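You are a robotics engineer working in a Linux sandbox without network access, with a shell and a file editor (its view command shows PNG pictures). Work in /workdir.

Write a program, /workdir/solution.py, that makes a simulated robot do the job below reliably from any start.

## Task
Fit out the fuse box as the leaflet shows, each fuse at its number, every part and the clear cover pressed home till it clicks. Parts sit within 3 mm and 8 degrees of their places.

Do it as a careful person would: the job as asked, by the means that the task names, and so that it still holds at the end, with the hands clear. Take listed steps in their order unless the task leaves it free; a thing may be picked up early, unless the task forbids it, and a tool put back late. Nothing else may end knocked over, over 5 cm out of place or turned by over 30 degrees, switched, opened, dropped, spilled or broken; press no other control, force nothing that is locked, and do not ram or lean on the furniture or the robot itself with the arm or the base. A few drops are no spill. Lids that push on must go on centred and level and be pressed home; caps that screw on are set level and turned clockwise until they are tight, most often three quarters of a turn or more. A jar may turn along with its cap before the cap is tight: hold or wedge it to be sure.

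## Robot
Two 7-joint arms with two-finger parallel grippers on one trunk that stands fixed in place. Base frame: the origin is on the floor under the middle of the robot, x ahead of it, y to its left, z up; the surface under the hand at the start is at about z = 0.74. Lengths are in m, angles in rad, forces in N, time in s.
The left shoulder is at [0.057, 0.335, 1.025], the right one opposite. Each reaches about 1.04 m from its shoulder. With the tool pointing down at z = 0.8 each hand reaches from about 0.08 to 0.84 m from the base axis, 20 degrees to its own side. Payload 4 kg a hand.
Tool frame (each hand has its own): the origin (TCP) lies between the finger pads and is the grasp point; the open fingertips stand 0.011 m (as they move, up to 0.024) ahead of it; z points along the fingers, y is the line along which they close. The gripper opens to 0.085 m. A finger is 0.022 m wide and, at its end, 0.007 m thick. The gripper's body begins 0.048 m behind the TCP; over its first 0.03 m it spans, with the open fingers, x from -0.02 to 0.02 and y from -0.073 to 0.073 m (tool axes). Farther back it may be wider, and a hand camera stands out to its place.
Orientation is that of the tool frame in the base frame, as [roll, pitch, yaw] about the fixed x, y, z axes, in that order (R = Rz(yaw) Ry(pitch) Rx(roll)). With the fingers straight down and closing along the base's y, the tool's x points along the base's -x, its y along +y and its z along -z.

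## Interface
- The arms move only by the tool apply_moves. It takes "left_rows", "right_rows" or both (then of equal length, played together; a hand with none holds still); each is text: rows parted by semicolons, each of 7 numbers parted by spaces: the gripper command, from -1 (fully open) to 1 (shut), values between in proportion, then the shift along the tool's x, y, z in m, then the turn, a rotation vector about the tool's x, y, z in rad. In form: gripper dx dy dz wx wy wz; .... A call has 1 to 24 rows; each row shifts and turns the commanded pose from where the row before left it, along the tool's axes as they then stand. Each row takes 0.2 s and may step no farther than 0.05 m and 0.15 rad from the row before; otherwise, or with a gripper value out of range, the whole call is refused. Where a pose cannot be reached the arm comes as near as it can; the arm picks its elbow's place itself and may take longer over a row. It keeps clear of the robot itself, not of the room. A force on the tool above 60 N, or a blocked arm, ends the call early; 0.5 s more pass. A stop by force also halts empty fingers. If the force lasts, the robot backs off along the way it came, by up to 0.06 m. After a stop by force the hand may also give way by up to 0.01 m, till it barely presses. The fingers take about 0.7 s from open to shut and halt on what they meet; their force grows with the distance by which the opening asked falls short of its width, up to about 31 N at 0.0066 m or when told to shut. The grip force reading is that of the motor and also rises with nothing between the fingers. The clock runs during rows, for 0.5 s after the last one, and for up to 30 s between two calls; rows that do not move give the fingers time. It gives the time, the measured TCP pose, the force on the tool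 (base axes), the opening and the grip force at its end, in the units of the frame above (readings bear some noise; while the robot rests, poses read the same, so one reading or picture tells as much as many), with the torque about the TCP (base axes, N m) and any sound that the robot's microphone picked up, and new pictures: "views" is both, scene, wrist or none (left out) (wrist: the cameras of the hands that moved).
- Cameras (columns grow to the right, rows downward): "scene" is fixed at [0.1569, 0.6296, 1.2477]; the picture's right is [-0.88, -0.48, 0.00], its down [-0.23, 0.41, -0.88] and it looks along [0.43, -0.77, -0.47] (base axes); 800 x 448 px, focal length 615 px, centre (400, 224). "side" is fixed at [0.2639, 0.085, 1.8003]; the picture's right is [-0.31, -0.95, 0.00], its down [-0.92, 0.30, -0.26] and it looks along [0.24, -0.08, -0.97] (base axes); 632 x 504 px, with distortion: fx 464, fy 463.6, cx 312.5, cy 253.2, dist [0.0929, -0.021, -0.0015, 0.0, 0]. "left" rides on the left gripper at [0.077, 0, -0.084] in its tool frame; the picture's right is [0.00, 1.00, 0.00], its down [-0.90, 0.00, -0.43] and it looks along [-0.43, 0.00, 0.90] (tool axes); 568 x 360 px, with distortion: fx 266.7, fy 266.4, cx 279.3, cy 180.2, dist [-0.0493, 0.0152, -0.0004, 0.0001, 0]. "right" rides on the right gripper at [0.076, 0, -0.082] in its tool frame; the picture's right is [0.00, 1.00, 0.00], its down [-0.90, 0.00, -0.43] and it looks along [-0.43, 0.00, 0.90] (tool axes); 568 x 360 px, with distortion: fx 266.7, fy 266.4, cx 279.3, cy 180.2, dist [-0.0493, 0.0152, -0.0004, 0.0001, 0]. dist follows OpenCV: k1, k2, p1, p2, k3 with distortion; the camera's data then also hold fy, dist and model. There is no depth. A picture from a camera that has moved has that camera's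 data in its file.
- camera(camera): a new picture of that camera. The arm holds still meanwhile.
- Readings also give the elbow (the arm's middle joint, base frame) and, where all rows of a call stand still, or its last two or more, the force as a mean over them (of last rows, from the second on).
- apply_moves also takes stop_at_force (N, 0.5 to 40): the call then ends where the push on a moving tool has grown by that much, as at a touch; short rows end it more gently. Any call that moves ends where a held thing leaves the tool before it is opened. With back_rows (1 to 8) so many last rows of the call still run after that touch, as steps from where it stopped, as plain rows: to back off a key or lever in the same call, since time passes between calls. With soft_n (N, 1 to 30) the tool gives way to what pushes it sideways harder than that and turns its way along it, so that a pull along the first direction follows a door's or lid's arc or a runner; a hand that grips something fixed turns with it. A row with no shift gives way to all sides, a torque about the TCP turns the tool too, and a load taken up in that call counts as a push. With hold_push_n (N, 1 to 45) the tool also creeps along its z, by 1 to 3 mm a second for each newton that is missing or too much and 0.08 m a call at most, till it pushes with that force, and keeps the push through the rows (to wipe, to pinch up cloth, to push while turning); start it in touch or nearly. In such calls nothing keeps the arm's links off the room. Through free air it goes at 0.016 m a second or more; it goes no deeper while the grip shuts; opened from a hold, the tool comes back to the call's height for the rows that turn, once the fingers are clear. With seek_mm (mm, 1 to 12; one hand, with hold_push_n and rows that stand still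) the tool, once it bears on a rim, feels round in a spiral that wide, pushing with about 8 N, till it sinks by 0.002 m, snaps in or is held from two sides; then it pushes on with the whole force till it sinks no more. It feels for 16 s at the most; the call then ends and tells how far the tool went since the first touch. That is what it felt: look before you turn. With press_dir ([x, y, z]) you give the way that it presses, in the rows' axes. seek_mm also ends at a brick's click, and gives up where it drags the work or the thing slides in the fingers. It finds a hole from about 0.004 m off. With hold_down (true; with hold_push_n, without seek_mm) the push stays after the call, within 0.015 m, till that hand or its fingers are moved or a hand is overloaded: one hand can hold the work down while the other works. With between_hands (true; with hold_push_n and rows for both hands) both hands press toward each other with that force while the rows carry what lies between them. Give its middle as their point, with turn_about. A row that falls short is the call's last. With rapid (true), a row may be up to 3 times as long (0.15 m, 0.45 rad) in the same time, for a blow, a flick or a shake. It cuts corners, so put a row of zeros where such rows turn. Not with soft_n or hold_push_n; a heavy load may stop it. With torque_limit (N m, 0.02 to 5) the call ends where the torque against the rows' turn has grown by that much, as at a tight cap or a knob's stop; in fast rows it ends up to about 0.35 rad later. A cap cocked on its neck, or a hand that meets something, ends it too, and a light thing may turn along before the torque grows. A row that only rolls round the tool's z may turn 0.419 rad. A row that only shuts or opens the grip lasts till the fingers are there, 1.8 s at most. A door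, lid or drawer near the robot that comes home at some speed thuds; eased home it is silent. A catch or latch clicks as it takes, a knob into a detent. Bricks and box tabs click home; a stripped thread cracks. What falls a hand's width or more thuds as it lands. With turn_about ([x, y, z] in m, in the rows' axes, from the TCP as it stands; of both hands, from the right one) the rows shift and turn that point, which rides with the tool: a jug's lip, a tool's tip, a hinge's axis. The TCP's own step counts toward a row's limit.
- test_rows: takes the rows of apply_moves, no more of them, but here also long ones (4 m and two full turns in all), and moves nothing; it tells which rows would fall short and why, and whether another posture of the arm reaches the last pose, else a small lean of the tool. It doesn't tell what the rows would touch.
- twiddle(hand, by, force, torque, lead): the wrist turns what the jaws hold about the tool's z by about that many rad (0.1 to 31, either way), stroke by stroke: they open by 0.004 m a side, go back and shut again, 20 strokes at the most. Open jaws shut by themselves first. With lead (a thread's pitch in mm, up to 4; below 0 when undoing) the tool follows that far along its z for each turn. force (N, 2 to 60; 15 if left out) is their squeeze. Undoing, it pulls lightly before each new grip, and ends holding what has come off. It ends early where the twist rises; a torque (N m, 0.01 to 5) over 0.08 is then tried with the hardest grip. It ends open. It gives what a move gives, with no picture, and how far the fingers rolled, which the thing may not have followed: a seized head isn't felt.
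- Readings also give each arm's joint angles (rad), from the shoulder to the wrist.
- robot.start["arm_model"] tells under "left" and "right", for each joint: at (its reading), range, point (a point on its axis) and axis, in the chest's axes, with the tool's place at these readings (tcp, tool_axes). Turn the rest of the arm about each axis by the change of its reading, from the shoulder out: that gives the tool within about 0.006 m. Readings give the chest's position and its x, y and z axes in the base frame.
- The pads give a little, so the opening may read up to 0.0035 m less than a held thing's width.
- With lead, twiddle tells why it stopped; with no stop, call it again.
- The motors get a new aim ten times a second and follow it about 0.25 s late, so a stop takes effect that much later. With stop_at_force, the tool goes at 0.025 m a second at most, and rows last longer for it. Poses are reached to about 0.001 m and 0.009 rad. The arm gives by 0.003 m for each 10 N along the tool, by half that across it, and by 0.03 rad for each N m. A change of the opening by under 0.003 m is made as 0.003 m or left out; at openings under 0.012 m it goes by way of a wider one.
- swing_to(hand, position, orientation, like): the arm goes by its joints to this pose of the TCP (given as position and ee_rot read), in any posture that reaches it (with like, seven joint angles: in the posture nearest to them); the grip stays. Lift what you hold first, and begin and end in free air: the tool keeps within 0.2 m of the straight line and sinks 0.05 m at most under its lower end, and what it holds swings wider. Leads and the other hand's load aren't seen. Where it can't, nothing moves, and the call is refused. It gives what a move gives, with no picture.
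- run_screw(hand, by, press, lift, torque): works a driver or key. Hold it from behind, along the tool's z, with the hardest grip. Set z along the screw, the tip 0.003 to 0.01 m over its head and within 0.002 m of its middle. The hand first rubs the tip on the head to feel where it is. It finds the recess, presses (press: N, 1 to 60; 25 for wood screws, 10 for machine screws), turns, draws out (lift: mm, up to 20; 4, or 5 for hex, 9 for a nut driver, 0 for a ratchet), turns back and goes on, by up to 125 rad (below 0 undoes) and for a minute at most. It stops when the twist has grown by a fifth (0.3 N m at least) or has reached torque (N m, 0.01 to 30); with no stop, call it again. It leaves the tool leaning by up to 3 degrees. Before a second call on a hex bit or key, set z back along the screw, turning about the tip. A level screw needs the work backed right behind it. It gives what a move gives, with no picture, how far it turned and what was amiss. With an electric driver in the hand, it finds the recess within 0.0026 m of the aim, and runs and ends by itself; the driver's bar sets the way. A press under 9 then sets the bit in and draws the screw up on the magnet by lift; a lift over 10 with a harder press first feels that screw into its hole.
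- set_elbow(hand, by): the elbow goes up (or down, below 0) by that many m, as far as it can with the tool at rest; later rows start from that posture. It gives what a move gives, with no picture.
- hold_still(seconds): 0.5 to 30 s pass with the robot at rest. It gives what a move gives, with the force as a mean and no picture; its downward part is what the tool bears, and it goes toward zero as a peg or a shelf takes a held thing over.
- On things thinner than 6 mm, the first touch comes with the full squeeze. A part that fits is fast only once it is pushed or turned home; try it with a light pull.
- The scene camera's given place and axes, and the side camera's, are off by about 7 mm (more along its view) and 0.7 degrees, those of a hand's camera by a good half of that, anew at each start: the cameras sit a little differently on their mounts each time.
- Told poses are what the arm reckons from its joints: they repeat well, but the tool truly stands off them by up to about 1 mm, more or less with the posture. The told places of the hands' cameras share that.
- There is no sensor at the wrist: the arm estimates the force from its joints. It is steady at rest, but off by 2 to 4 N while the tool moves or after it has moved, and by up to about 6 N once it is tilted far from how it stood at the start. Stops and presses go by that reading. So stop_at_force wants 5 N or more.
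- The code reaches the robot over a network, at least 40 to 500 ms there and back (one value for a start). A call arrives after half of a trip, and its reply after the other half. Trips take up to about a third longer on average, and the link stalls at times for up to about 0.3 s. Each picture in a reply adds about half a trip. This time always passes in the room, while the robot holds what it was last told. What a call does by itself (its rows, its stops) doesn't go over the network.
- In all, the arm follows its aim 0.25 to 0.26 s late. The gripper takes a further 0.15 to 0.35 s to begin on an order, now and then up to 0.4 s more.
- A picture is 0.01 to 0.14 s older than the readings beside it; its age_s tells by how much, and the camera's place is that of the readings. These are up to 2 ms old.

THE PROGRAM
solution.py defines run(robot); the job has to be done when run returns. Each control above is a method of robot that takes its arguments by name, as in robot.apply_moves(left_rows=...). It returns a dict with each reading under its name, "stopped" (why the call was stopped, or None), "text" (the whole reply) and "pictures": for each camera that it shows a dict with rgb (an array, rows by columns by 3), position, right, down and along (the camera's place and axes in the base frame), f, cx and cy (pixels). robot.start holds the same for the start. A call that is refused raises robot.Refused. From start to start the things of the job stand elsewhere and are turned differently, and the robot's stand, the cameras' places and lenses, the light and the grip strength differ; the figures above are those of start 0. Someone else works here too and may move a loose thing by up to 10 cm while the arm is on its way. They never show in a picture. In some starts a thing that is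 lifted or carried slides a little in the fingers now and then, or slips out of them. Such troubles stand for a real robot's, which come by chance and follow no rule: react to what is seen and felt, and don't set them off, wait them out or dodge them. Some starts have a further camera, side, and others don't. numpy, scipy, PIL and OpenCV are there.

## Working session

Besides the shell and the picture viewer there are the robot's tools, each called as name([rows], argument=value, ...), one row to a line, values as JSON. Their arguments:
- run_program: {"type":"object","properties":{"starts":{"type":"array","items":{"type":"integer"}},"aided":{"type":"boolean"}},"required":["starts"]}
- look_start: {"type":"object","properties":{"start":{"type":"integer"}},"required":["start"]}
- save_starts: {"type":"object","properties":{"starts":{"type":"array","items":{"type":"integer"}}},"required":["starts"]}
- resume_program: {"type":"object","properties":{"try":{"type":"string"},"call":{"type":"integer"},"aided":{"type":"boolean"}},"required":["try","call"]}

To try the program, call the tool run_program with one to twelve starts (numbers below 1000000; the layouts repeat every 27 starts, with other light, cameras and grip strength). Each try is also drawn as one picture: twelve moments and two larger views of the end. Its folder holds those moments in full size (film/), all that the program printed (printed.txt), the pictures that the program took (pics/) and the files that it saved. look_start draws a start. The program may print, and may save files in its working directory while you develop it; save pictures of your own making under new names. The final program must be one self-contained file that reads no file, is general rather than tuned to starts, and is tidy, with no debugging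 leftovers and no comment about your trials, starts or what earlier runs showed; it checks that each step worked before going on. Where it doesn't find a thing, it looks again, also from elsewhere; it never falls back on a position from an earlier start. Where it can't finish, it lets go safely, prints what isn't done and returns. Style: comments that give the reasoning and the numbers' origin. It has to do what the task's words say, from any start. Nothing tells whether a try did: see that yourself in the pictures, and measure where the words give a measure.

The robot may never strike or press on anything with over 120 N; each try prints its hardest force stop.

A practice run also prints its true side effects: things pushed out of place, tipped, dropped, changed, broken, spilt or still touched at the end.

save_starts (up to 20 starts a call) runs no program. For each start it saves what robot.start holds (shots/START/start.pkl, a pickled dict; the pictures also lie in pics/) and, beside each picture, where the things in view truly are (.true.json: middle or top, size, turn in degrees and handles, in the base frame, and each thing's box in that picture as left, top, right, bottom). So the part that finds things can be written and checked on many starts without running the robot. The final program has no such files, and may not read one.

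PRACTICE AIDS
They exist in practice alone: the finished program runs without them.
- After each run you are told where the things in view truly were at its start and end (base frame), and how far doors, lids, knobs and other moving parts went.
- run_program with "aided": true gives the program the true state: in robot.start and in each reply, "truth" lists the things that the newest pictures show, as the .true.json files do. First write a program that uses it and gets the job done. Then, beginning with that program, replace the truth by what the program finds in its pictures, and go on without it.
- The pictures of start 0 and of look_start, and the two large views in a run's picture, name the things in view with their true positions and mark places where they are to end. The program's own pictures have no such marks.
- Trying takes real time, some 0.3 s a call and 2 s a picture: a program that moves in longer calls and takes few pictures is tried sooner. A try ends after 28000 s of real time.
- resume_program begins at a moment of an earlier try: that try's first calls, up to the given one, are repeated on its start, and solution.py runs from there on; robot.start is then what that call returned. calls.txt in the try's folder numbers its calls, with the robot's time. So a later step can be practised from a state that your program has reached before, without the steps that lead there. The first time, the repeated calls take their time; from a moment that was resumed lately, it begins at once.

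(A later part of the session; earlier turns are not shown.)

```bash
cd /workdir; cat src/h_work.py
```

```text
# ---------------------------------------------------------------- the job

# The leaflet's steps in order: what goes in, the middle of its socket's top, and how far above
# that the part's foot is when it is home (mm).
STEPS = [*zip((BLACK_RELAY, WHITE_RELAY, WHITE_RELAY, BLACK_RELAY), RELAY_SOCKETS, [-4.4] * 4),
         (FLASHER, FLASHER_SLOT, 0.7), (IGNITER, IGNITER_SOCKET, 2), (DIODE, DIODE_SLOT, 2),
         *zip((FUSES[amps] for amps in (30, 15, 10, 5, 20, 10, 3, 15)), FUSE_SLOTS, [0.7] * 8),
         (COVER, (0, 0, 0), -6.5)]
ATTEMPTS = 8


class Fitter:
    """Does the job. Either hand fetches a part and lays it in front of the box with its pins to the
    left; the right hand picks it up from there and puts it in."""

    def __init__(self, robot):
        self.left, self.right = self.hands = Hand(robot, "left"), Hand(robot, "right")
        self.bench = None
        self.last_seen = {}         # for each kind, where a search begins

    # ------------------------------------------------------------ getting about

    def obstacles(self, hand, but=None):
        other = self.right if hand is self.left else self.left
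        unknown = Shape.spans(((150, 1200), (-900, 900), (700, 800)))     # nothing loose is 60 mm tall
        known = unknown if self.bench is None else self.bench.fixtures() + self.bench.clutter(but)
        return known + other.shape().moved(other.pose)

    def hands_for(self, point):
        """Both hands, the better one for this point first. The right one does all that it reaches with ease."""
        easy = np.linalg.norm((point - self.right.shoulder)[:2]) < 0.62
        return (self.right, self.left) if easy or point[1] < 0 else (self.left, self.right)

    def arrive(self, hand, goal, then=()):
        """Brings the hand to the goal, with the other one out of the way. Gives whether it could."""
        if not hand.in_reach(np.array([goal, *then])).all():
            return False
        for other in self.hands:
            if other is not hand and not other.at(other.rest):
                other.park(self.obstacles(other))
        obstacles = self.obstacles(hand)
        return hand.shape().gaps(goal, obstacles)[0] > 2 * MM and hand.reach(goal, obstacles, then)

    def first_reached(self, hand, options):
        """Tries the options, each a goal and the poses after it, and again with the arm untwisted."""
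        for _ in range(2):
            for number, (goal, *then) in enumerate(options):
                if self.arrive(hand, goal, then):
                    return number
            hand.park(self.obstacles(hand))
        return None

    # ------------------------------------------------------------ looking

    def view_of(self, hand, target, distance, yaw, lean):
        """A picture of the target from that side (degrees, for the right hand; mirrored for the left), or None."""
        goal = looking_at(target, distance, -hand.side * yaw * DEG, lean * DEG)
        return hand.look() if self.arrive(hand, goal) else None

    def find_box(self):
        """Finds the box, and with it calibrates both cameras."""
        for hand in self.hands:
            hand.park(self.obstacles(hand))
        for x, y in grid((0.58, 0.43, 0.7), (-0.05, 0.15, -0.25)):
            view = self.view_of(self.right, np.array([x, y, TABLE]), 0.32, -180, -30)
            match, box = spot_box(view) if view else (0, None)
            if match > 0.45:        # the box matches by 0.55 to 0.7, anything else by 0.35 at most
                break
        else:
            return False
        rough = frame(np.r_[box[:2, 3], TABLE + BOX_HEIGHT], turn_of(box))
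        for hand in (self.right, self.left):
            views = []
            for distance in (0.19, 0.24):
                for yaw, lean in ((-270, 20), (-270, -10), (-180, -25), (-180, -50), (-90, -45), (-90, -10), (0, -5)):
                    view = self.view_of(hand, place(rough, (0.035, -0.04, 0)), distance, yaw, lean)
                    views += [view] if view else []
                box = calibrate(hand, views, rough)
                if box is not None:
                    break
                hand.park(self.obstacles(hand))
            else:
                return False
            self.bench = self.bench or Bench(box)
            rough = frame(np.r_[box[:2, 3], TABLE + BOX_HEIGHT], turn_of(box))
            hand.bias = box[:3, 3] - self.bench.box[:3, 3]
            hand.read(hand.reply)
        return True

    def survey_view(self, spot, again=False):
        """A picture from 0.3 m above the spot, by the hand on that side; the second time from elsewhere."""
        hand = self.hands_for(np.r_[spot, TABLE])[0]
        sides = [(-180, -22), (-180, -40), (-90, -25)] if spot[0] > 0.5 else [(-90, -25), (0, -20), (-180, -10)]
        for yaw, lean in sides[again:]:
            view = self.view_of(hand, np.r_[spot, TABLE], 0.3, yaw, lean)
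            if view:
                return [view]
        return []

    def survey(self):
        """Finds the leaflet and the loose parts."""
        views = []
        for spot in ((0.58, 0.12), (0.75, 0.12), (0.75, 0.36), (0.58, 0.36), (0.4, 0.36), (0.4, 0.12), (0.4, -0.1), (0.4, -0.33),
                     (0.4, -0.56), (0.58, -0.56), (0.75, -0.56), (0.75, -0.33), (0.58, -0.33), (0.58, -0.1), (0.75, -0.1)):
            views += self.survey_view(spot)
        self.bench.find_leaflet(views)
        self.bench.notice(views)

    def locate(self, kind):
        """A loose part of this kind, searched for if none is known."""
        spots = grid((0.36, 0.48, 0.6, 0.74), np.arange(-0.6, 0.5, 0.2))
        last = self.last_seen.get(kind, self.bench.box[:3, 3])[:2]
        spots = [last, *spots[np.linalg.norm(spots - last, axis=1).argsort()]]
        for again, spot in itertools.product((False, True), spots):
            parts = [part for part in self.bench.loose if part.kind is kind]
            if parts:
                return min(parts, key=lambda part: np.linalg.norm(part.middle[:2] - last) - part.quality)
            self.bench.notice(self.survey_view(spot, again))
        return None

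    def inspect(self, part):
        """Fits the part anew to close views from three sides. Gives it, or None where it is gone."""
        middle, views = part.middle, []
        hand = self.hands_for(middle)[0]
        sides = [*grid(np.arange(-315, 1, 45), (10, -55)), (-180, -25), (-90, -25), (-180, -45), (-135, -40), (-225, -40)]
        goals = [looking_at(middle, 0.18, yaw * DEG, lean * DEG) for yaw, lean in sides]
        fixtures = self.bench.fixtures() + self.bench.clutter(part)
        goals = [goal for goal in goals if not fixtures.hides(middle[None] + 2 * MM * Z, (goal @ CAMERA)[:3, 3])[0]]

        if part.kind is FLASHER:        # its blades show from that end and from the sides only
            goals = [goal for goal in goals if (goal @ CAMERA)[:3, 2] @ part.pose[:3, 2] > -0.25]

        def likeness(goal):
            # The first view is to face the pins, each further one to differ from those before.
            sight = (goal @ CAMERA)[:3, 2]
            alike = max((sight @ view.pose[:3, 2] for view in views), default=-sight @ part.pose[:3, 2])
            return alike + 0.03 * apart(goal, hand.pose)[1]

        while goals and len(views) < 3:
            if self.arrive(hand, goals.pop(np.argmin([likeness(goal) for goal in goals]))):
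                views.append(hand.look())
        self.bench.loose.remove(part)
        self.last_seen[part.kind] = middle
        if views:
            part = Part(part.kind, middle, views, self.bench, careful=True)
            if part.quality > 0.55 and np.linalg.norm(part.middle - middle) < part.kind.radius:
                self.bench.loose.append(part)
                return part
            self.bench.notice(views)
        return None

    # ------------------------------------------------------------ picking up and putting down

    def approach(self, hand, part, grips):
        """Brings the open hand before the first of the grips that it can reach, and looks at the part
        from there. Gives that grip, as the part now lies."""
        hand.asked = grips[0][1]
        number = self.first_reached(hand, [(tool @ BACK_OFF, tool) for tool, _ in grips])
        if number is None:
            return None
        tool, opening = grips[number]
        hand.move(tool @ BACK_OFF, opening=opening)
        view, before = hand.look(), part.pose
        if not part.track(view, self.bench):
            part.pose, part.rest, part.inspected = before, None, False
            raise Setback("it does not lie as was thought")
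        self.bench.notice([view], part)        # its neighbours may have been moved
        return part.pose @ inverse(before) @ tool

    def grip(self, hand, part):
        """Shuts the fingers on the part and checks that they hold it. Notes how it sits in them."""
        hand.move(opening=0)
        pose = inverse(hand.pose) @ part.pose
        axis = pose[1, :3] * (1, 1, 0) if part.kind is FLASHER and abs(pose[1, 2]) < 0.7 else np.eye(3)[np.abs(pose[1, :3]).argmax()]
        across = pose[:3, :3] @ unit(axis) * np.sign(pose[1, :3] @ axis)
        pose = frame(pose[:3, 3], np.cross(across, Y)) @ frame(turn=turn_of(pose))
        spans = place(pose, part.kind.shape.corners())[:, 1]
        width = part.kind.width if part.kind is FLASHER and not axis[2] else np.ptp(spans)
        if not -3.5 * MM < hand.opening - width < 2.5 * MM:
            hand.move(opening=max(width, hand.opening) + SIDE_ROOM)
            part.rest, part.inspected = None, False
            raise Setback("the fingers did not close on it as planned")
        hand.kind, hand.held = part.kind, shifted(pose, -Y * (spans.min() + spans.max()) / 2)
        self.bench.loose.remove(part)
        self.last_seen[part.kind] = part.middle

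    def let_go(self, hand, rise):
        hand.kind = hand.held = None
        hand.move(opening=hand.opening + 2 * 4 * MM)
        hand.rise(rise)

    def fetch(self, part):
        """Takes the part wherever it lies and lays it ready for the right hand."""
        for hand in self.hands_for(part.middle):
            obstacles = self.bench.clutter(part) + self.bench.furniture()
            grips = sorted(fetching_grips(part, hand, obstacles), key=lambda grip: grip[0] + RANDOM.uniform(0, 0.3))
            tool = self.approach(hand, part, [grip[1:] for grip in grips[:16]]) if grips else None
            if tool is not None:
                break
        else:
            part.inspected = False
            raise Setback("no hand can get at it")
        hand.move(tool @ frame(-Z * 0.015))
        hand.move(tool, stop_at_force=7)
        self.grip(hand, part)
        hand.rise(0.045)
        self.lay_down(hand)

    def stages(self, kind):
        """(cost, pose) of the free places before the box where the right hand could pick up such a part."""
        hand = self.right
        x, y, heading = grid(np.arange(-0.21, -0.1, 0.02), np.arange(-0.24, 0.22, 0.03), (0, -20, 20)).T
        height = (kind.height if kind is COVER else kind.thickness) / 2
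        axes = self.bench.box @ frame(np.c_[x, y, np.full(len(x), height - BOX_HEIGHT)], np.outer(heading * DEG, Z))
        poses = axes @ ready_pose(kind, (0, 0, 0), np.eye(4))
        tools = poses @ seating_grip(kind)
        things = self.bench.clutter() + self.bench.furniture()
        shape = finger_shape(kind.width + 2 * SIDE_ROOM, kind.width) + HAND_BODY
        room = np.minimum(shape.gaps(tools, things, 0.02), kind.shape.gaps(poses, things, 0.045) - 0.025)
        costs = (np.hypot(axes[:, 0, 3] - 0.42, axes[:, 1, 3] - 0.05) * 8 + np.abs(heading) / 40 + (0.02 - room) * 100
                 + RANDOM.uniform(0, 0.3, len(x)))
        return [(costs[k], axes[k]) for k in costs.argsort() if room[k] > 3 * MM and hand.in_reach(tools[k], 0.04)]

    def lay_down(self, hand):
        """Lays the held part on a free place, and looks how it came to lie."""
        kind, shape, options = hand.kind, hand.shape(), []
        for (cost, stage), (effort, lean), turn in itertools.product(self.stages(kind)[:8], laying_leans(kind, hand.held),
                                                                     (0, -90, 90, 180)):
            tool = pointing_down((0, 0, 0), 0, lean)
            pose = tool @ hand.held
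            tool = stage @ frame(turn=Z * turn * DEG) @ inverse(frame(pose[:3, 3]) @ level_axes(pose)) @ tool
            bearing = finger_shape(hand.opening) + kind.shape.moved(hand.held)
            low = bearing.moved(tool).corners()[:, 2].min()
            if kind is FLASHER and cant(kind, pose) < 10 * DEG:
                low = min(finger_shape(hand.opening).moved(tool).corners()[:, 2].min(), stage[2, 3] - kind.width / 2)
            tool = shifted(tool, Z * (self.bench.table - low))
            options.append((cost + effort + 5 * (turn != 0), tool))
        things = self.bench.clutter() + self.bench.furniture()
        tools = [tool for _, tool in sorted(options, key=lambda option: option[0])
                 if hand.in_reach(tool) and shape.gaps(tool, things)[0] > 8 * MM][:24]
        number = self.first_reached(hand, [(shifted(tool, Z * 0.03), tool) for tool in tools])
        if number is None:
            raise Setback("there is no place to put it down")
        hand.move(shifted(tools[number], Z * 0.008))
        hand.move(shifted(tools[number], -Z * MM), step=4 * MM, stop_at_force=5)
        self.last_seen[kind] = (hand.pose @ hand.held)[:3, 3]
        self.let_go(hand, 0.055)
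        self.bench.notice([hand.look()])

    def pick(self, part):
        """Takes the part in the seating grip. Gives False, and leaves it, where it doesn't lie ready for that."""
        hand, kind = self.right, part.kind
        if part.rest is not (UPRIGHT if kind is COVER else FLAT) or part.crowded:
            return False
        axes = level_axes(part.pose)
        axes = axes @ HALF_TURN if kind is COVER and axes[1, 1] < 0 else axes
        tool, opening = ready_pose(kind, part.middle, axes) @ seating_grip(kind), kind.width + 2 * SIDE_ROOM
        things = self.bench.clutter(part) + self.bench.furniture()
        room = (finger_shape(opening, kind.width) + HAND_BODY).gaps([tool, tool @ BACK_OFF], things).min()
        if axes[1, 1] < 0.6 or room < 2 * MM or not hand.in_reach(tool, 0.02):
            return False
        tool = self.approach(hand, part, [(tool, opening)])
        if tool is None:
            return False
        hand.move(shifted(tool, Z * 6 * MM))
        if kind is COVER:
            hand.move(tool)
        else:
            # The table gives the height more exactly than the arm's reckoning does, so the fingertips rest on it.
            for _ in range(3):      # friction in the joints may pass for a touch
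                hand.move(shifted(tool, -Z * 5 * MM), step=1.5 * MM, stop_at_force=6)
                if hand.pose[2, 3] < tool[2, 3] + 2 * MM:
                    break
        self.grip(hand, part)
        if kind is not COVER:
            corner = place(hand.pose, (-PAD_HALF_WIDTH, 0, tip_reach(kind.width)))
            pose = hand.pose @ hand.held
            hand.held = inverse(hand.pose) @ shifted(pose, Z * (corner[2] + kind.thickness / 2 - pose[2, 3]))
        hand.rise(0.045)
        hand.look()
        return True

    # ------------------------------------------------------------ putting in

    def insert(self, home):
        """Puts the held part into its socket, as far as the grip allows. Gives whether it clicked."""
        hand, kind = self.right, self.right.kind
        travel = 22 * MM if kind is COVER else kind.pin_length
        # Of the two ways round, the one with the camera to the right and toward the robot comes first.
        tools = sorted((pose @ inverse(hand.held) for pose in (home, home @ HALF_TURN)), key=lambda tool: tool[:2, 0].sum())
        tools = [tool for tool in tools if HAND_BODY.gaps(tool, self.obstacles(hand))[0] > MM]
        back = np.array([self.bench.box[0, 3] - 0.11 - home[0, 3], 0, travel + 0.035])
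        number = self.first_reached(hand, [(shifted(tool, back), tool) for tool in tools])
        if number is None:
            raise Setback("the arm cannot reach the socket")
        tool = tools[number]
        hand.look()
        if not self.arrive(hand, shifted(tool, Z * (travel + 0.025)), [tool]):
            raise Setback("the arm cannot reach the socket")

        def turned(pose, angle):
            return frame(home[:3, 3], Z * angle * DEG) @ shifted(pose, -home[:3, 3])

        def is_in():
            return hand.pose[2, 3] < tool[2, 3] + 2.5 * MM

        for aside in (0, 1.5, -1.5):
            aim = shifted(tool, np.array([-1.2, aside, 0]) * MM)
            hand.move(shifted(aim, Z * (travel + 2.5 * MM)), step=0.01)
            hand.move(shifted(aim, Z * (travel + 2.5 * MM)))
            hand.look()
            clicked = hand.push(14)
            for turn in (0, 4, 4, -12, -4) if kind is FLASHER else (0,):
                if not clicked and not is_in():
                    clicked = hand.push(14, *[shifted(turned(hand.pose, turn), X * x * MM) for x in (-2.5, 2.5, 0)])
            if not clicked and hand.pose[2, 3] < tool[2, 3] + travel / 2:
                clicked = hand.push(24)
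            if clicked or is_in():
                return clicked
            hand.look()
            hand.move(shifted(aim, Z * (travel + 0.015)))
        hand.move(shifted(tool, Z * back[2]), shifted(tool, back))
        raise Setback("it does not go in")

    def press(self, kind, home, clicked):
        """Presses on the part's top with the shut fingertips. Gives whether it clicked, and how far the top is above home."""
        hand = self.right
        tool = pointing_down(place(home, Z * kind.height / 2) + Z * (tip_reach(0) - 1.4 * MM), turn_of(self.bench.box)[2] + np.pi / 2)
        hand.asked = 0
        hand.move(*sweep(hand.pose, shifted(tool, Z * 0.025)))
        hand.move(shifted(tool, Z * 0.008))
        clicked = hand.push(16) or clicked or hand.push(30)
        height = hand.pose[2, 3] - tool[2, 3]
        hand.rise(0.055)
        return clicked, height

    def seat(self, kind, home):
        """One attempt at getting a part of this kind home. Gives whether it is done."""
        for _ in range(5):
            part = self.locate(kind)
            if part is None:
                raise Setback("it is not to be found")
            if not part.inspected and (part.crowded or kind is FLASHER or part.rest is not (UPRIGHT if kind is COVER else FLAT)):
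                part = self.inspect(part)
            if part and self.pick(part):
                break
            if part:
                self.fetch(part)
        else:
            raise Setback("it will not lie ready")
        clicked = self.insert(home)
        self.let_go(self.right, kind.height + 8 * MM)
        pressed, height = self.press(kind, home, clicked)
        print(f"{kind.name}: clicked {clicked} {pressed}, height {height / MM:.1f}")
        self.bench.seated.append((kind, home))
        return True

    def recover(self):
        """Empties the hands and brings them clear of the work."""
        for hand in self.hands:
            if hand.pose[2, 3] < 0.83:
                hand.rise(0.04)
            if hand.kind:
                self.lay_down(hand)

    def fit_out(self, steps=STEPS):
        """Does the leaflet's steps in order. Gives the names of the parts that are not in."""
        missing = []
        for kind, socket, foot in steps:
            home = self.bench.box @ frame(np.array(socket) * MM + Z * (foot * MM + kind.height / 2))
            for _ in range(ATTEMPTS):
                try:
                    self.recover()
                    if self.seat(kind, home):
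                        break
                except Setback as setback:
                    print(f"{kind.name}: {setback}")
                    if setback.place is not None:
                        self.last_seen[kind] = setback.place
            else:
                missing.append(kind.name)
        return missing


def run(robot):
    fitter = Fitter(robot)
    if fitter.find_box():
        fitter.survey()
        missing = fitter.fit_out()
        print("Not fitted: " + ", ".join(missing) if missing else "All parts are fitted.")
    else:
        print("Nothing is fitted: the fuse box was not found.")
    for hand in fitter.hands:
        hand.park(fitter.obstacles(hand))
```

```bash
cd /workdir; cat src/c_see.py src/d_box.py
```

```text
# ---------------------------------------------------------------- pictures

# Each material as a line from shade to glint in log(R/G), log(B/G) and log brightness, all taken
# against the table's wood in the same picture, which cancels the camera's colour cast.
MATERIALS = {
    "wood": [(0.03, -0.03, -0.9), (0, 0, -0.3), (-0.06, 0.09, -0.3), (0, 0, 0), (0.02, -0.07, 0.25), (-0.03, 0, 0.65)],
    "black": [(-0.23, 0.38, -1.6), (-0.23, 0.38, -0.5)],
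    "grey": [(-0.2, 0.3, -0.3), (-0.23, 0.35, 0.25)],
    "white": [(-0.22, 0.33, 0.45), (-0.22, 0.35, 1.1)],
    "green": [(-1.3, -0.55, -0.9), (-0.9, -0.25, -0.2), (-0.5, 0.1, 0.4)],
    "blue": [(-1.1, 1.05, -0.7), (-0.8, 1.0, -0.1), (-0.38, 0.65, 0.6)],
    "purple": [(0.3, 0.9, -0.7), (0.38, 1.2, 0.1), (0, 0.66, 0.55)],
    "red": [(1.3, 0.25, -0.7), (0.9, 0.36, -0.15), (0.15, 0.36, 0.45)],
    "brown": [(0.27, -0.14, -0.7), (0.22, -0.04, -0.3), (0.14, 0.14, 0)],
    "orange": [(0.32, -0.75, -0.3), (0.24, -0.4, 0.15), (0.15, -0.1, 0.4), (0, 0.2, 0.67)],
    "yellow": [(-0.1, -1.8, -0.5), (-0.11, -1.1, 0.15), (-0.13, -0.35, 0.6), (-0.16, -0.1, 0.8)]}
NEUTRAL = dict(black=1, grey=1, white=1)
METAL = NEUTRAL | dict(wood=0.25)       # bright pins often mirror the wood


class View:
    """A picture from a hand's camera, with the lens and the pose that belong to it."""

    def __init__(self, picture, hand):
        self.rgb = np.uint8(picture["rgb"])
        self.size = np.array(self.rgb.shape[1::-1])
        self.focal = np.array([picture["f"], picture.get("fy", picture["f"])])
        self.centre = np.array([picture["cx"], picture["cy"]])
        self.dist = np.array(picture.get("dist", np.zeros(5)), float)
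        axes = np.transpose([picture["right"], picture["down"], picture["along"]])
        self.told = frame(picture["position"] - hand.bias, Rotation.from_matrix(axes).as_rotvec())
        self.hand, self.tool = hand, hand.pose
        self.fingers = finger_shape(hand.opening).grown(0.7 * MM).moved(hand.pose)
        self.slack = np.zeros(6)    # how far the arm truly stood off its told pose

    @property
    def pose(self):
        return nudged(nudged(self.told, self.hand.mount), self.slack)

    @property
    def eye(self):
        return self.pose[:3, 3]

    def pixels(self, points):
        local = place(inverse(self.pose), points)
        # Points behind the camera or far out of view are kept out of the picture.
        flat = np.clip(local[..., :2] / np.maximum(local[..., 2:], 1e-6), -2, 2)
        x, y = flat[..., 0], flat[..., 1]
        k1, k2, p1, p2, k3 = self.dist
        r2 = x * x + y * y
        swell = 1 + r2 * (k1 + r2 * (k2 + r2 * k3))
        bent = np.stack([x * swell + 2 * p1 * x * y + p2 * (r2 + 2 * x * x),
                         y * swell + 2 * p2 * x * y + p1 * (r2 + 2 * y * y)], -1)
        return bent * self.focal + self.centre

    def rays(self, pixels):
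        flat = (np.reshape(pixels, (-1, 1, 2)) - self.centre) / self.focal
        flat = cv2.undistortPoints(flat, np.eye(3), self.dist).reshape(-1, 2)
        return np.c_[flat, np.ones(len(flat))] @ self.pose[:3, :3].T

    def on_level(self, pixels, z):
        """Where the rays of these pixels meet the level plane at height z."""
        rays = self.rays(pixels)
        return self.eye + rays * ((z - self.eye[2]) / np.minimum(rays[:, 2:], -1e-3))

    def sees(self, points, screen=Shape(), border=6):
        """Whether each point is in the picture and hidden neither by this hand nor by the screen."""
        pixels = self.pixels(points)
        inside = ((pixels > border) & (pixels < self.size - 1 - border)).all(-1)
        return inside & ~(self.fingers + screen).hides(points, self.eye)

    def faces(self, point):
        """Whether the point is in the picture, near and seen from above: within 0.5 m and 55 degrees."""
        ray, pixel = self.eye - point, self.pixels(point)
        return ((pixel > 8) & (pixel < self.size - 8)).all() and np.linalg.norm(ray) < min(0.5, ray[2] / 0.57)

    def rating(self, point):
        """Less is better: the point's distance, and more for each of its neighbours that is out of sight."""
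        return np.linalg.norm(self.eye - point) + (~self.sees(point + grid(*[(-0.015, 0.015)] * 2, [0]))).sum() * 0.1

    def colours(self, pixels):
        rows, columns = pixels[..., 1], pixels[..., 0]
        return np.stack([map_coordinates(self.rgb[..., k], [rows, columns], float, order=1, mode="nearest")
                         for k in range(3)], -1)

    def plan(self, image, pose, xs, ys):
        """An image as it falls on the x-y plane of a pose: a row for each x, a column for each y."""
        points = np.stack(np.meshgrid(xs, ys, 0, indexing="ij"), -1)[:, :, 0]
        return cv2.remap(image, np.float32(self.pixels(place(pose, points))), None, cv2.INTER_LINEAR,
                         borderMode=cv2.BORDER_REPLICATE)

    def materials(self):
        """For each material, how likely each pixel shows it, from 0 to 255."""
        red, green, blue = np.moveaxis(np.log(cv2.GaussianBlur(np.float32(self.rgb), (0, 0), 0.6) + 3), -1, 0)
        tones = np.stack([red - green, blue - green, (red + green + blue) / 3], -1).reshape(-1, 3)
        wood = np.float32([0.24, -0.38, 4.45])      # as an uncast camera shows it
        like_wood = (np.abs(tones - wood) < (0.14, 0.18, 0.6)).all(1)
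        wood = np.median(tones[like_wood], 0) if like_wood.mean() > 0.03 else wood
        weights = np.float32([1, 0.75, 0.3])        # shading changes brightness most and red least
        tones, gaps = (tones - wood) * weights, []
        for knots in MATERIALS.values():
            knots, gap = np.float32(knots) * weights, np.inf
            for a, b in zip(knots, knots[1:]):
                off = tones - a
                share = np.clip(off @ (b - a) / ((b - a) @ (b - a)), 0, 1)
                off -= share[:, None] * (b - a)
                gap = np.minimum(gap, np.einsum("ij,ij->i", off, off))
            gaps.append(np.sqrt(gap))
        likes = np.exp((np.min(gaps, 0) - gaps) / 0.03)
        return dict(zip(MATERIALS, np.uint8(255 * likes / likes.sum(0)).reshape(-1, *red.shape)))

    def shows(self, colours):
        """How well each pixel suits these materials, each of which has a weight up to 1."""
        return sum(self.materials[name] * np.float32(weight / 255) for name, weight in colours.items())


class Edges:
    """Points on a model's edges, each with the edge's direction, the way out of the model, and
    whether it is brighter (1) or darker (-1) inside than outside (0: not known)."""

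    def __init__(self, table):
        self.table = np.reshape(table, (-1, 10))
        self.points, self.along, self.out = self.table[:, :3], self.table[:, 3:6], self.table[:, 6:9]
        self.sign = self.table[:, 9]

    @staticmethod
    def line(a, b, out, sign=0, pitch=1.5 * MM):
        # The last 0.8 mm at each end are left out, since the blur rounds the corners.
        length = np.linalg.norm(b - a)
        count = int(np.clip((length - 1.6 * MM) / pitch + 1, 1, 24))
        along = (b - a) / length
        steps = ((np.arange(count) + 0.5) / count - 0.5) * max(length - 1.6 * MM, 0)
        return [np.r_[(a + b) / 2 + along * step, along, out, sign] for step in steps]

    @classmethod
    def rim(cls, x, y, z, half_x, half_y, sign):
        """A level rectangle, in mm."""
        middle, rows = np.array([x, y, z]) * MM, []
        for out, reach, along in ((X, half_x, Y * half_y), (Y, half_y, X * half_x)):
            for side in (-1, 1):
                at = middle + side * out * reach * MM
                rows += cls.line(at - along * MM, at + along * MM, side * out, sign, 3 * MM)
        return rows

    def only(self, keep):
        return Edges(self.table[keep])

    def in_picture(self, view, pose):
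        """Pixel and outward normal of each point."""
        pixels, ahead, outside = view.pixels(place(pose, [self.points, self.points + self.along * MM,
                                                          self.points + self.out * MM]))
        normals = unit(ahead - pixels)[:, ::-1] * (-1, 1)
        return pixels, normals * np.where(((outside - pixels) * normals).sum(1) < 0, -1, 1)[:, None]


def steps_across(view, pixels, normals, sign, offsets):
    """How sharply the colour changes across each edge point, at these offsets (pixels) from it."""
    spots = pixels[:, None] + normals[:, None] * offsets[:, None]
    across = normals[:, None] * 0.75
    along = across[..., ::-1] * (-1, 1)
    change = sum(view.colours(spots - across + k * along) - view.colours(spots + across + k * along)
                 for k in (-1, 0, 1)) / 3
    grey = change.mean(-1)
    # Hue counts double where the sign isn't known: shadows change the brightness alone.
    either = np.sqrt(grey ** 2 + 4 * change.var(-1))
    return np.where(sign[:, None] == 0, either, grey * sign[:, None])


def snap(view, pose, edges, reach):
    """Moves each edge point to the sharpest step within reach (pixels). Gives the points, the
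    pixels found, their normals and a weight that is 0 where no step shows."""
    pixels, normals = edges.in_picture(view, pose)
    offsets = np.arange(-reach, reach + 0.01, 0.25)
    steps = steps_across(view, pixels, normals, edges.sign, offsets)
    steps = cv2.GaussianBlur(steps, (9, 1), 2, borderType=cv2.BORDER_REPLICATE) if len(steps) else steps
    peaks = (steps[:, 1:-1] >= steps[:, :-2]) & (steps[:, 1:-1] > steps[:, 2:])
    liked = peaks * steps[:, 1:-1] * np.exp(-0.5 * (offsets[1:-1] / reach) ** 2)
    best, rows = liked.argmax(1) + 1, np.arange(len(steps))
    before, top, after = (steps[rows, best + k] for k in (-1, 0, 1))
    fine = np.clip(0.5 * (before - after) / np.minimum(before - 2 * top + after, -1e-6), -1, 1)
    weight = np.clip((top - 2) / 8, 0, 1) * (liked.max(1) > 0)      # grain is about 2 grey levels
    return edges.points, pixels + normals * (offsets[best] + 0.25 * fine)[:, None], normals, weight


def adjust(sightings, unknowns, spreads, reaches):
    """Fits the unknowns (arrays, changed in place) to the edges in the pictures.

    sightings() lists (view, function that gives the model's pose, edges). Each unknown is drawn
    toward 0 by its spread. Gives, for each sighting, the share of its edge points that fit."""
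    spreads = np.concatenate(spreads).astype(float)
    slots = [(array, k) for array in unknowns for k in range(len(array))]
    for reach in reaches:
        found = [(view, pose, snap(view, pose(), edges, reach)) for view, pose, edges in sightings()]
        weight = np.concatenate([marks[3] for _, _, marks in found])

        def misses():
            return np.concatenate([((view.pixels(place(pose(), points)) - pixels) * normals).sum(1)
                                   for view, pose, (points, pixels, normals, _) in found])

        miss, slope = misses(), []
        for array, k in slots:
            array[k] += 0.01
            slope.append((misses() - miss) / 0.01)
            array[k] -= 0.01
        slope, now, step = np.transpose(slope), np.concatenate(unknowns), np.zeros(len(slots))
        for width in reach / np.array([2, 3, 4, 5]):
            # Neighbouring points err together, so each counts as good to one pixel only.
            trust = weight / (1 + ((miss + slope @ step) / width) ** 2)
            step = -np.linalg.solve(slope.T @ (slope * trust[:, None]) + np.diag(spreads ** -2),
                                    slope.T @ (trust * miss) + now / spreads ** 2)
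        for (array, k), change in zip(slots, step):
            array[k] += change
    good = (np.abs(misses()) < 0.7) & (weight > 0.2)
    ends = np.cumsum([len(marks[3]) for _, _, marks in found])
    return [part.mean() if len(part) else 0.0 for part in np.split(good, ends[:-1])]


# ---------------------------------------------------------------- the fuse box

# Sizes in mm, measured in close pictures. The box's frame has its origin in the middle of the top
# of the fuse block, x toward the relays and y toward the 30 A end.
TABLE, BOX_HEIGHT = 0.74, 31 * MM
SLACK = [0.4, 0.4, 0.4, 1, 1, 1]
FUSE_SLOTS = [(0, 56 - 16 * k, 0) for k in range(8)]
RELAY_SOCKETS = [(68, 56 - 36 * k, 6) for k in range(4)]
FLASHER_SLOT, IGNITER_SOCKET, DIODE_SLOT = (68, -94, 2), (36, -146, 5), (0, -98, 0)
PLATE = Shape.spans(((-39, 111), (-192, 108), (-31, -21)))
# Each socket: the middle of its top, and the half sizes of its outside and of its hole.
SOCKETS = ([((0, 0, 0), (12.35, 64.35), None)] + [(at, None, (8.5, 1.7)) for at in FUSE_SLOTS]
           + [(at, (14.65, 10.9), (12.0, 8.35)) for at in RELAY_SOCKETS]
           + [(FLASHER_SLOT, (15.35, 15.35), (9.9, 1.65)), (IGNITER_SOCKET, (21.3, 12.3), (15.9, 7.3)),
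              (DIODE_SLOT, (12.35, 8.3), (8.5, 1.7))])
BOX_EDGES = Edges([row for at, *halves in SOCKETS for half, sign in zip(halves, (1, -1)) if half
                   for row in Edges.rim(*at, *half, sign)])


def spot_box(view, near=None):
    """How well the box's pattern of grey sockets on black shows in the picture, and at what pose."""
    pitch = 1.5
    xs, ys = np.arange(-16, 90, pitch), np.arange(-165, 75, pitch)
    pattern = np.zeros((len(xs), len(ys)), np.float32)
    for (x, y, _), *halves in SOCKETS:
        for half, shade in zip(halves, (1, 0)):
            if half:
                pattern[np.ix_(np.abs(xs - x) < half[0], np.abs(ys - y) < half[1])] = shade
    if near is None:
        near, margin, yaws = frame(view.on_level(view.centre, TABLE + BOX_HEIGHT)[0]), 180, np.arange(-12, 13, 3)
    else:
        margin, yaws = 36, (-1.5, 0, 1.5)
    rows, columns = (np.arange(span[0] - margin, span[-1] + margin, pitch) * MM for span in (xs, ys))
    finds = []
    # Several heights are tried, since the camera may sit 15 mm off along its line of sight.
    for yaw, rise in grid(yaws, np.arange(-16, 25, 8)):
        plane = near @ frame(Z * rise * MM, Z * yaw * DEG)
        grey = np.log(view.plan(np.float32(view.rgb.min(-1)), plane, rows, columns) + 8)
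        _, match, _, (column, row) = cv2.minMaxLoc(cv2.matchTemplate(grey, pattern, cv2.TM_CCOEFF_NORMED))
        finds.append((match, plane @ frame(np.array([row * pitch - margin, column * pitch - margin, -3]) * MM)))
    return max(finds, key=lambda find: find[0])


def box_edges(view, pose, screen=Shape()):
    return BOX_EDGES.only(view.sees(place(pose, BOX_EDGES.points), screen))


def calibrate(hand, views, rough):
    """Finds the box's pose and the camera's true place on the hand from views all round the box.
    Gives the box's pose, or None where too few views fitted."""
    step, good = np.zeros(6), []
    for view in views:
        # Each view is first made to fit by itself; what all have in common then goes to the mount.
        error = inverse(view.pose) @ rough @ inverse(spot_box(view, rough)[1]) @ view.pose
        view.slack[:] = np.r_[error[:3, 3], turn_of(error)] / MM
        share, = adjust(lambda: [(view, lambda: rough, box_edges(view, rough))], [view.slack], [[30] * 6],
                        (5, 4, 3, 2, 1.5))
        if share > 0.6:
            good.append(view)
    if len(good) < 4:
        return None
    adjust(lambda: [(view, lambda: nudged(rough, step), box_edges(view, rough)) for view in good],
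           [hand.mount, step, *[view.slack for view in good]],
           [[5, 5, 8, 10, 10, 10], [30, 30, 1, 1, 1, 50], *[SLACK] * len(good)], (1.5, 1.5, 1.5))
    return nudged(rough, step)


def bar(a, b, half):
    """A square bar from a to b, in mm."""
    a, b = np.array([a, b]) * MM
    along = unit(b - a)
    pose = frame((a + b) / 2)
    pose[:3, :3] = np.transpose([along, unit(np.cross(Z, along)), np.cross(along, unit(np.cross(Z, along)))])
    return Shape(pose, [np.linalg.norm(b - a) / 2 + 2 * MM, half * MM, half * MM])


# What is bolted down round the box: four wooden racks (x, half width, y from and to, top), their
# feet and bolts, and the cable.
RACK_SPANS = [(-19, 16, 168, 328, -17), (81, 16, 168, 328, -17), (-19, 18, -452, -272, -16), (81, 22, -452, -272, -13.5)]
RACKS = Shape.spans(*[((x - half, x + half), (a - foot, b + foot), (-31, -27.5 if foot else top))
                      for x, half, a, b, top in RACK_SPANS for foot in (0, 20)])
BOLTS = Shape.spans(*[((x - 6, x + 6), (y - 6, y + 6), (-31, -23))
                      for x, _, a, b, _ in RACK_SPANS for y in (a - 10, b + 10)],
                    *[((x - 6, x + 6), (y - 6, y + 6), (-21, -16.5)) for x in (-28, 100) for y in (-181, 97)])
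CABLE_PATH = [(67, -164, -14), (67, -198, -14), (80, -208, -17), (100, -216, -23), (140, -216, -23)]
CABLE = sum((bar(a, b, 7) for a, b in zip(CABLE_PATH, CABLE_PATH[1:])),
            Shape.spans(((127, 153), (-229, -203), (-31, -24))))
HOUSING = Shape.spans(((-32, 104), (-164, 80), (-21, -8)),
                      *[((x - half[0], x + half[0]), (y - half[1], y + half[1]), (-8, z))
                        for (x, y, z), half, _ in SOCKETS if half])
TABLE_TOP = Shape.spans(((-400, 600), (-900, 900), (-90, -31)))
HARDWARE = PLATE + HOUSING + BOLTS + CABLE
```

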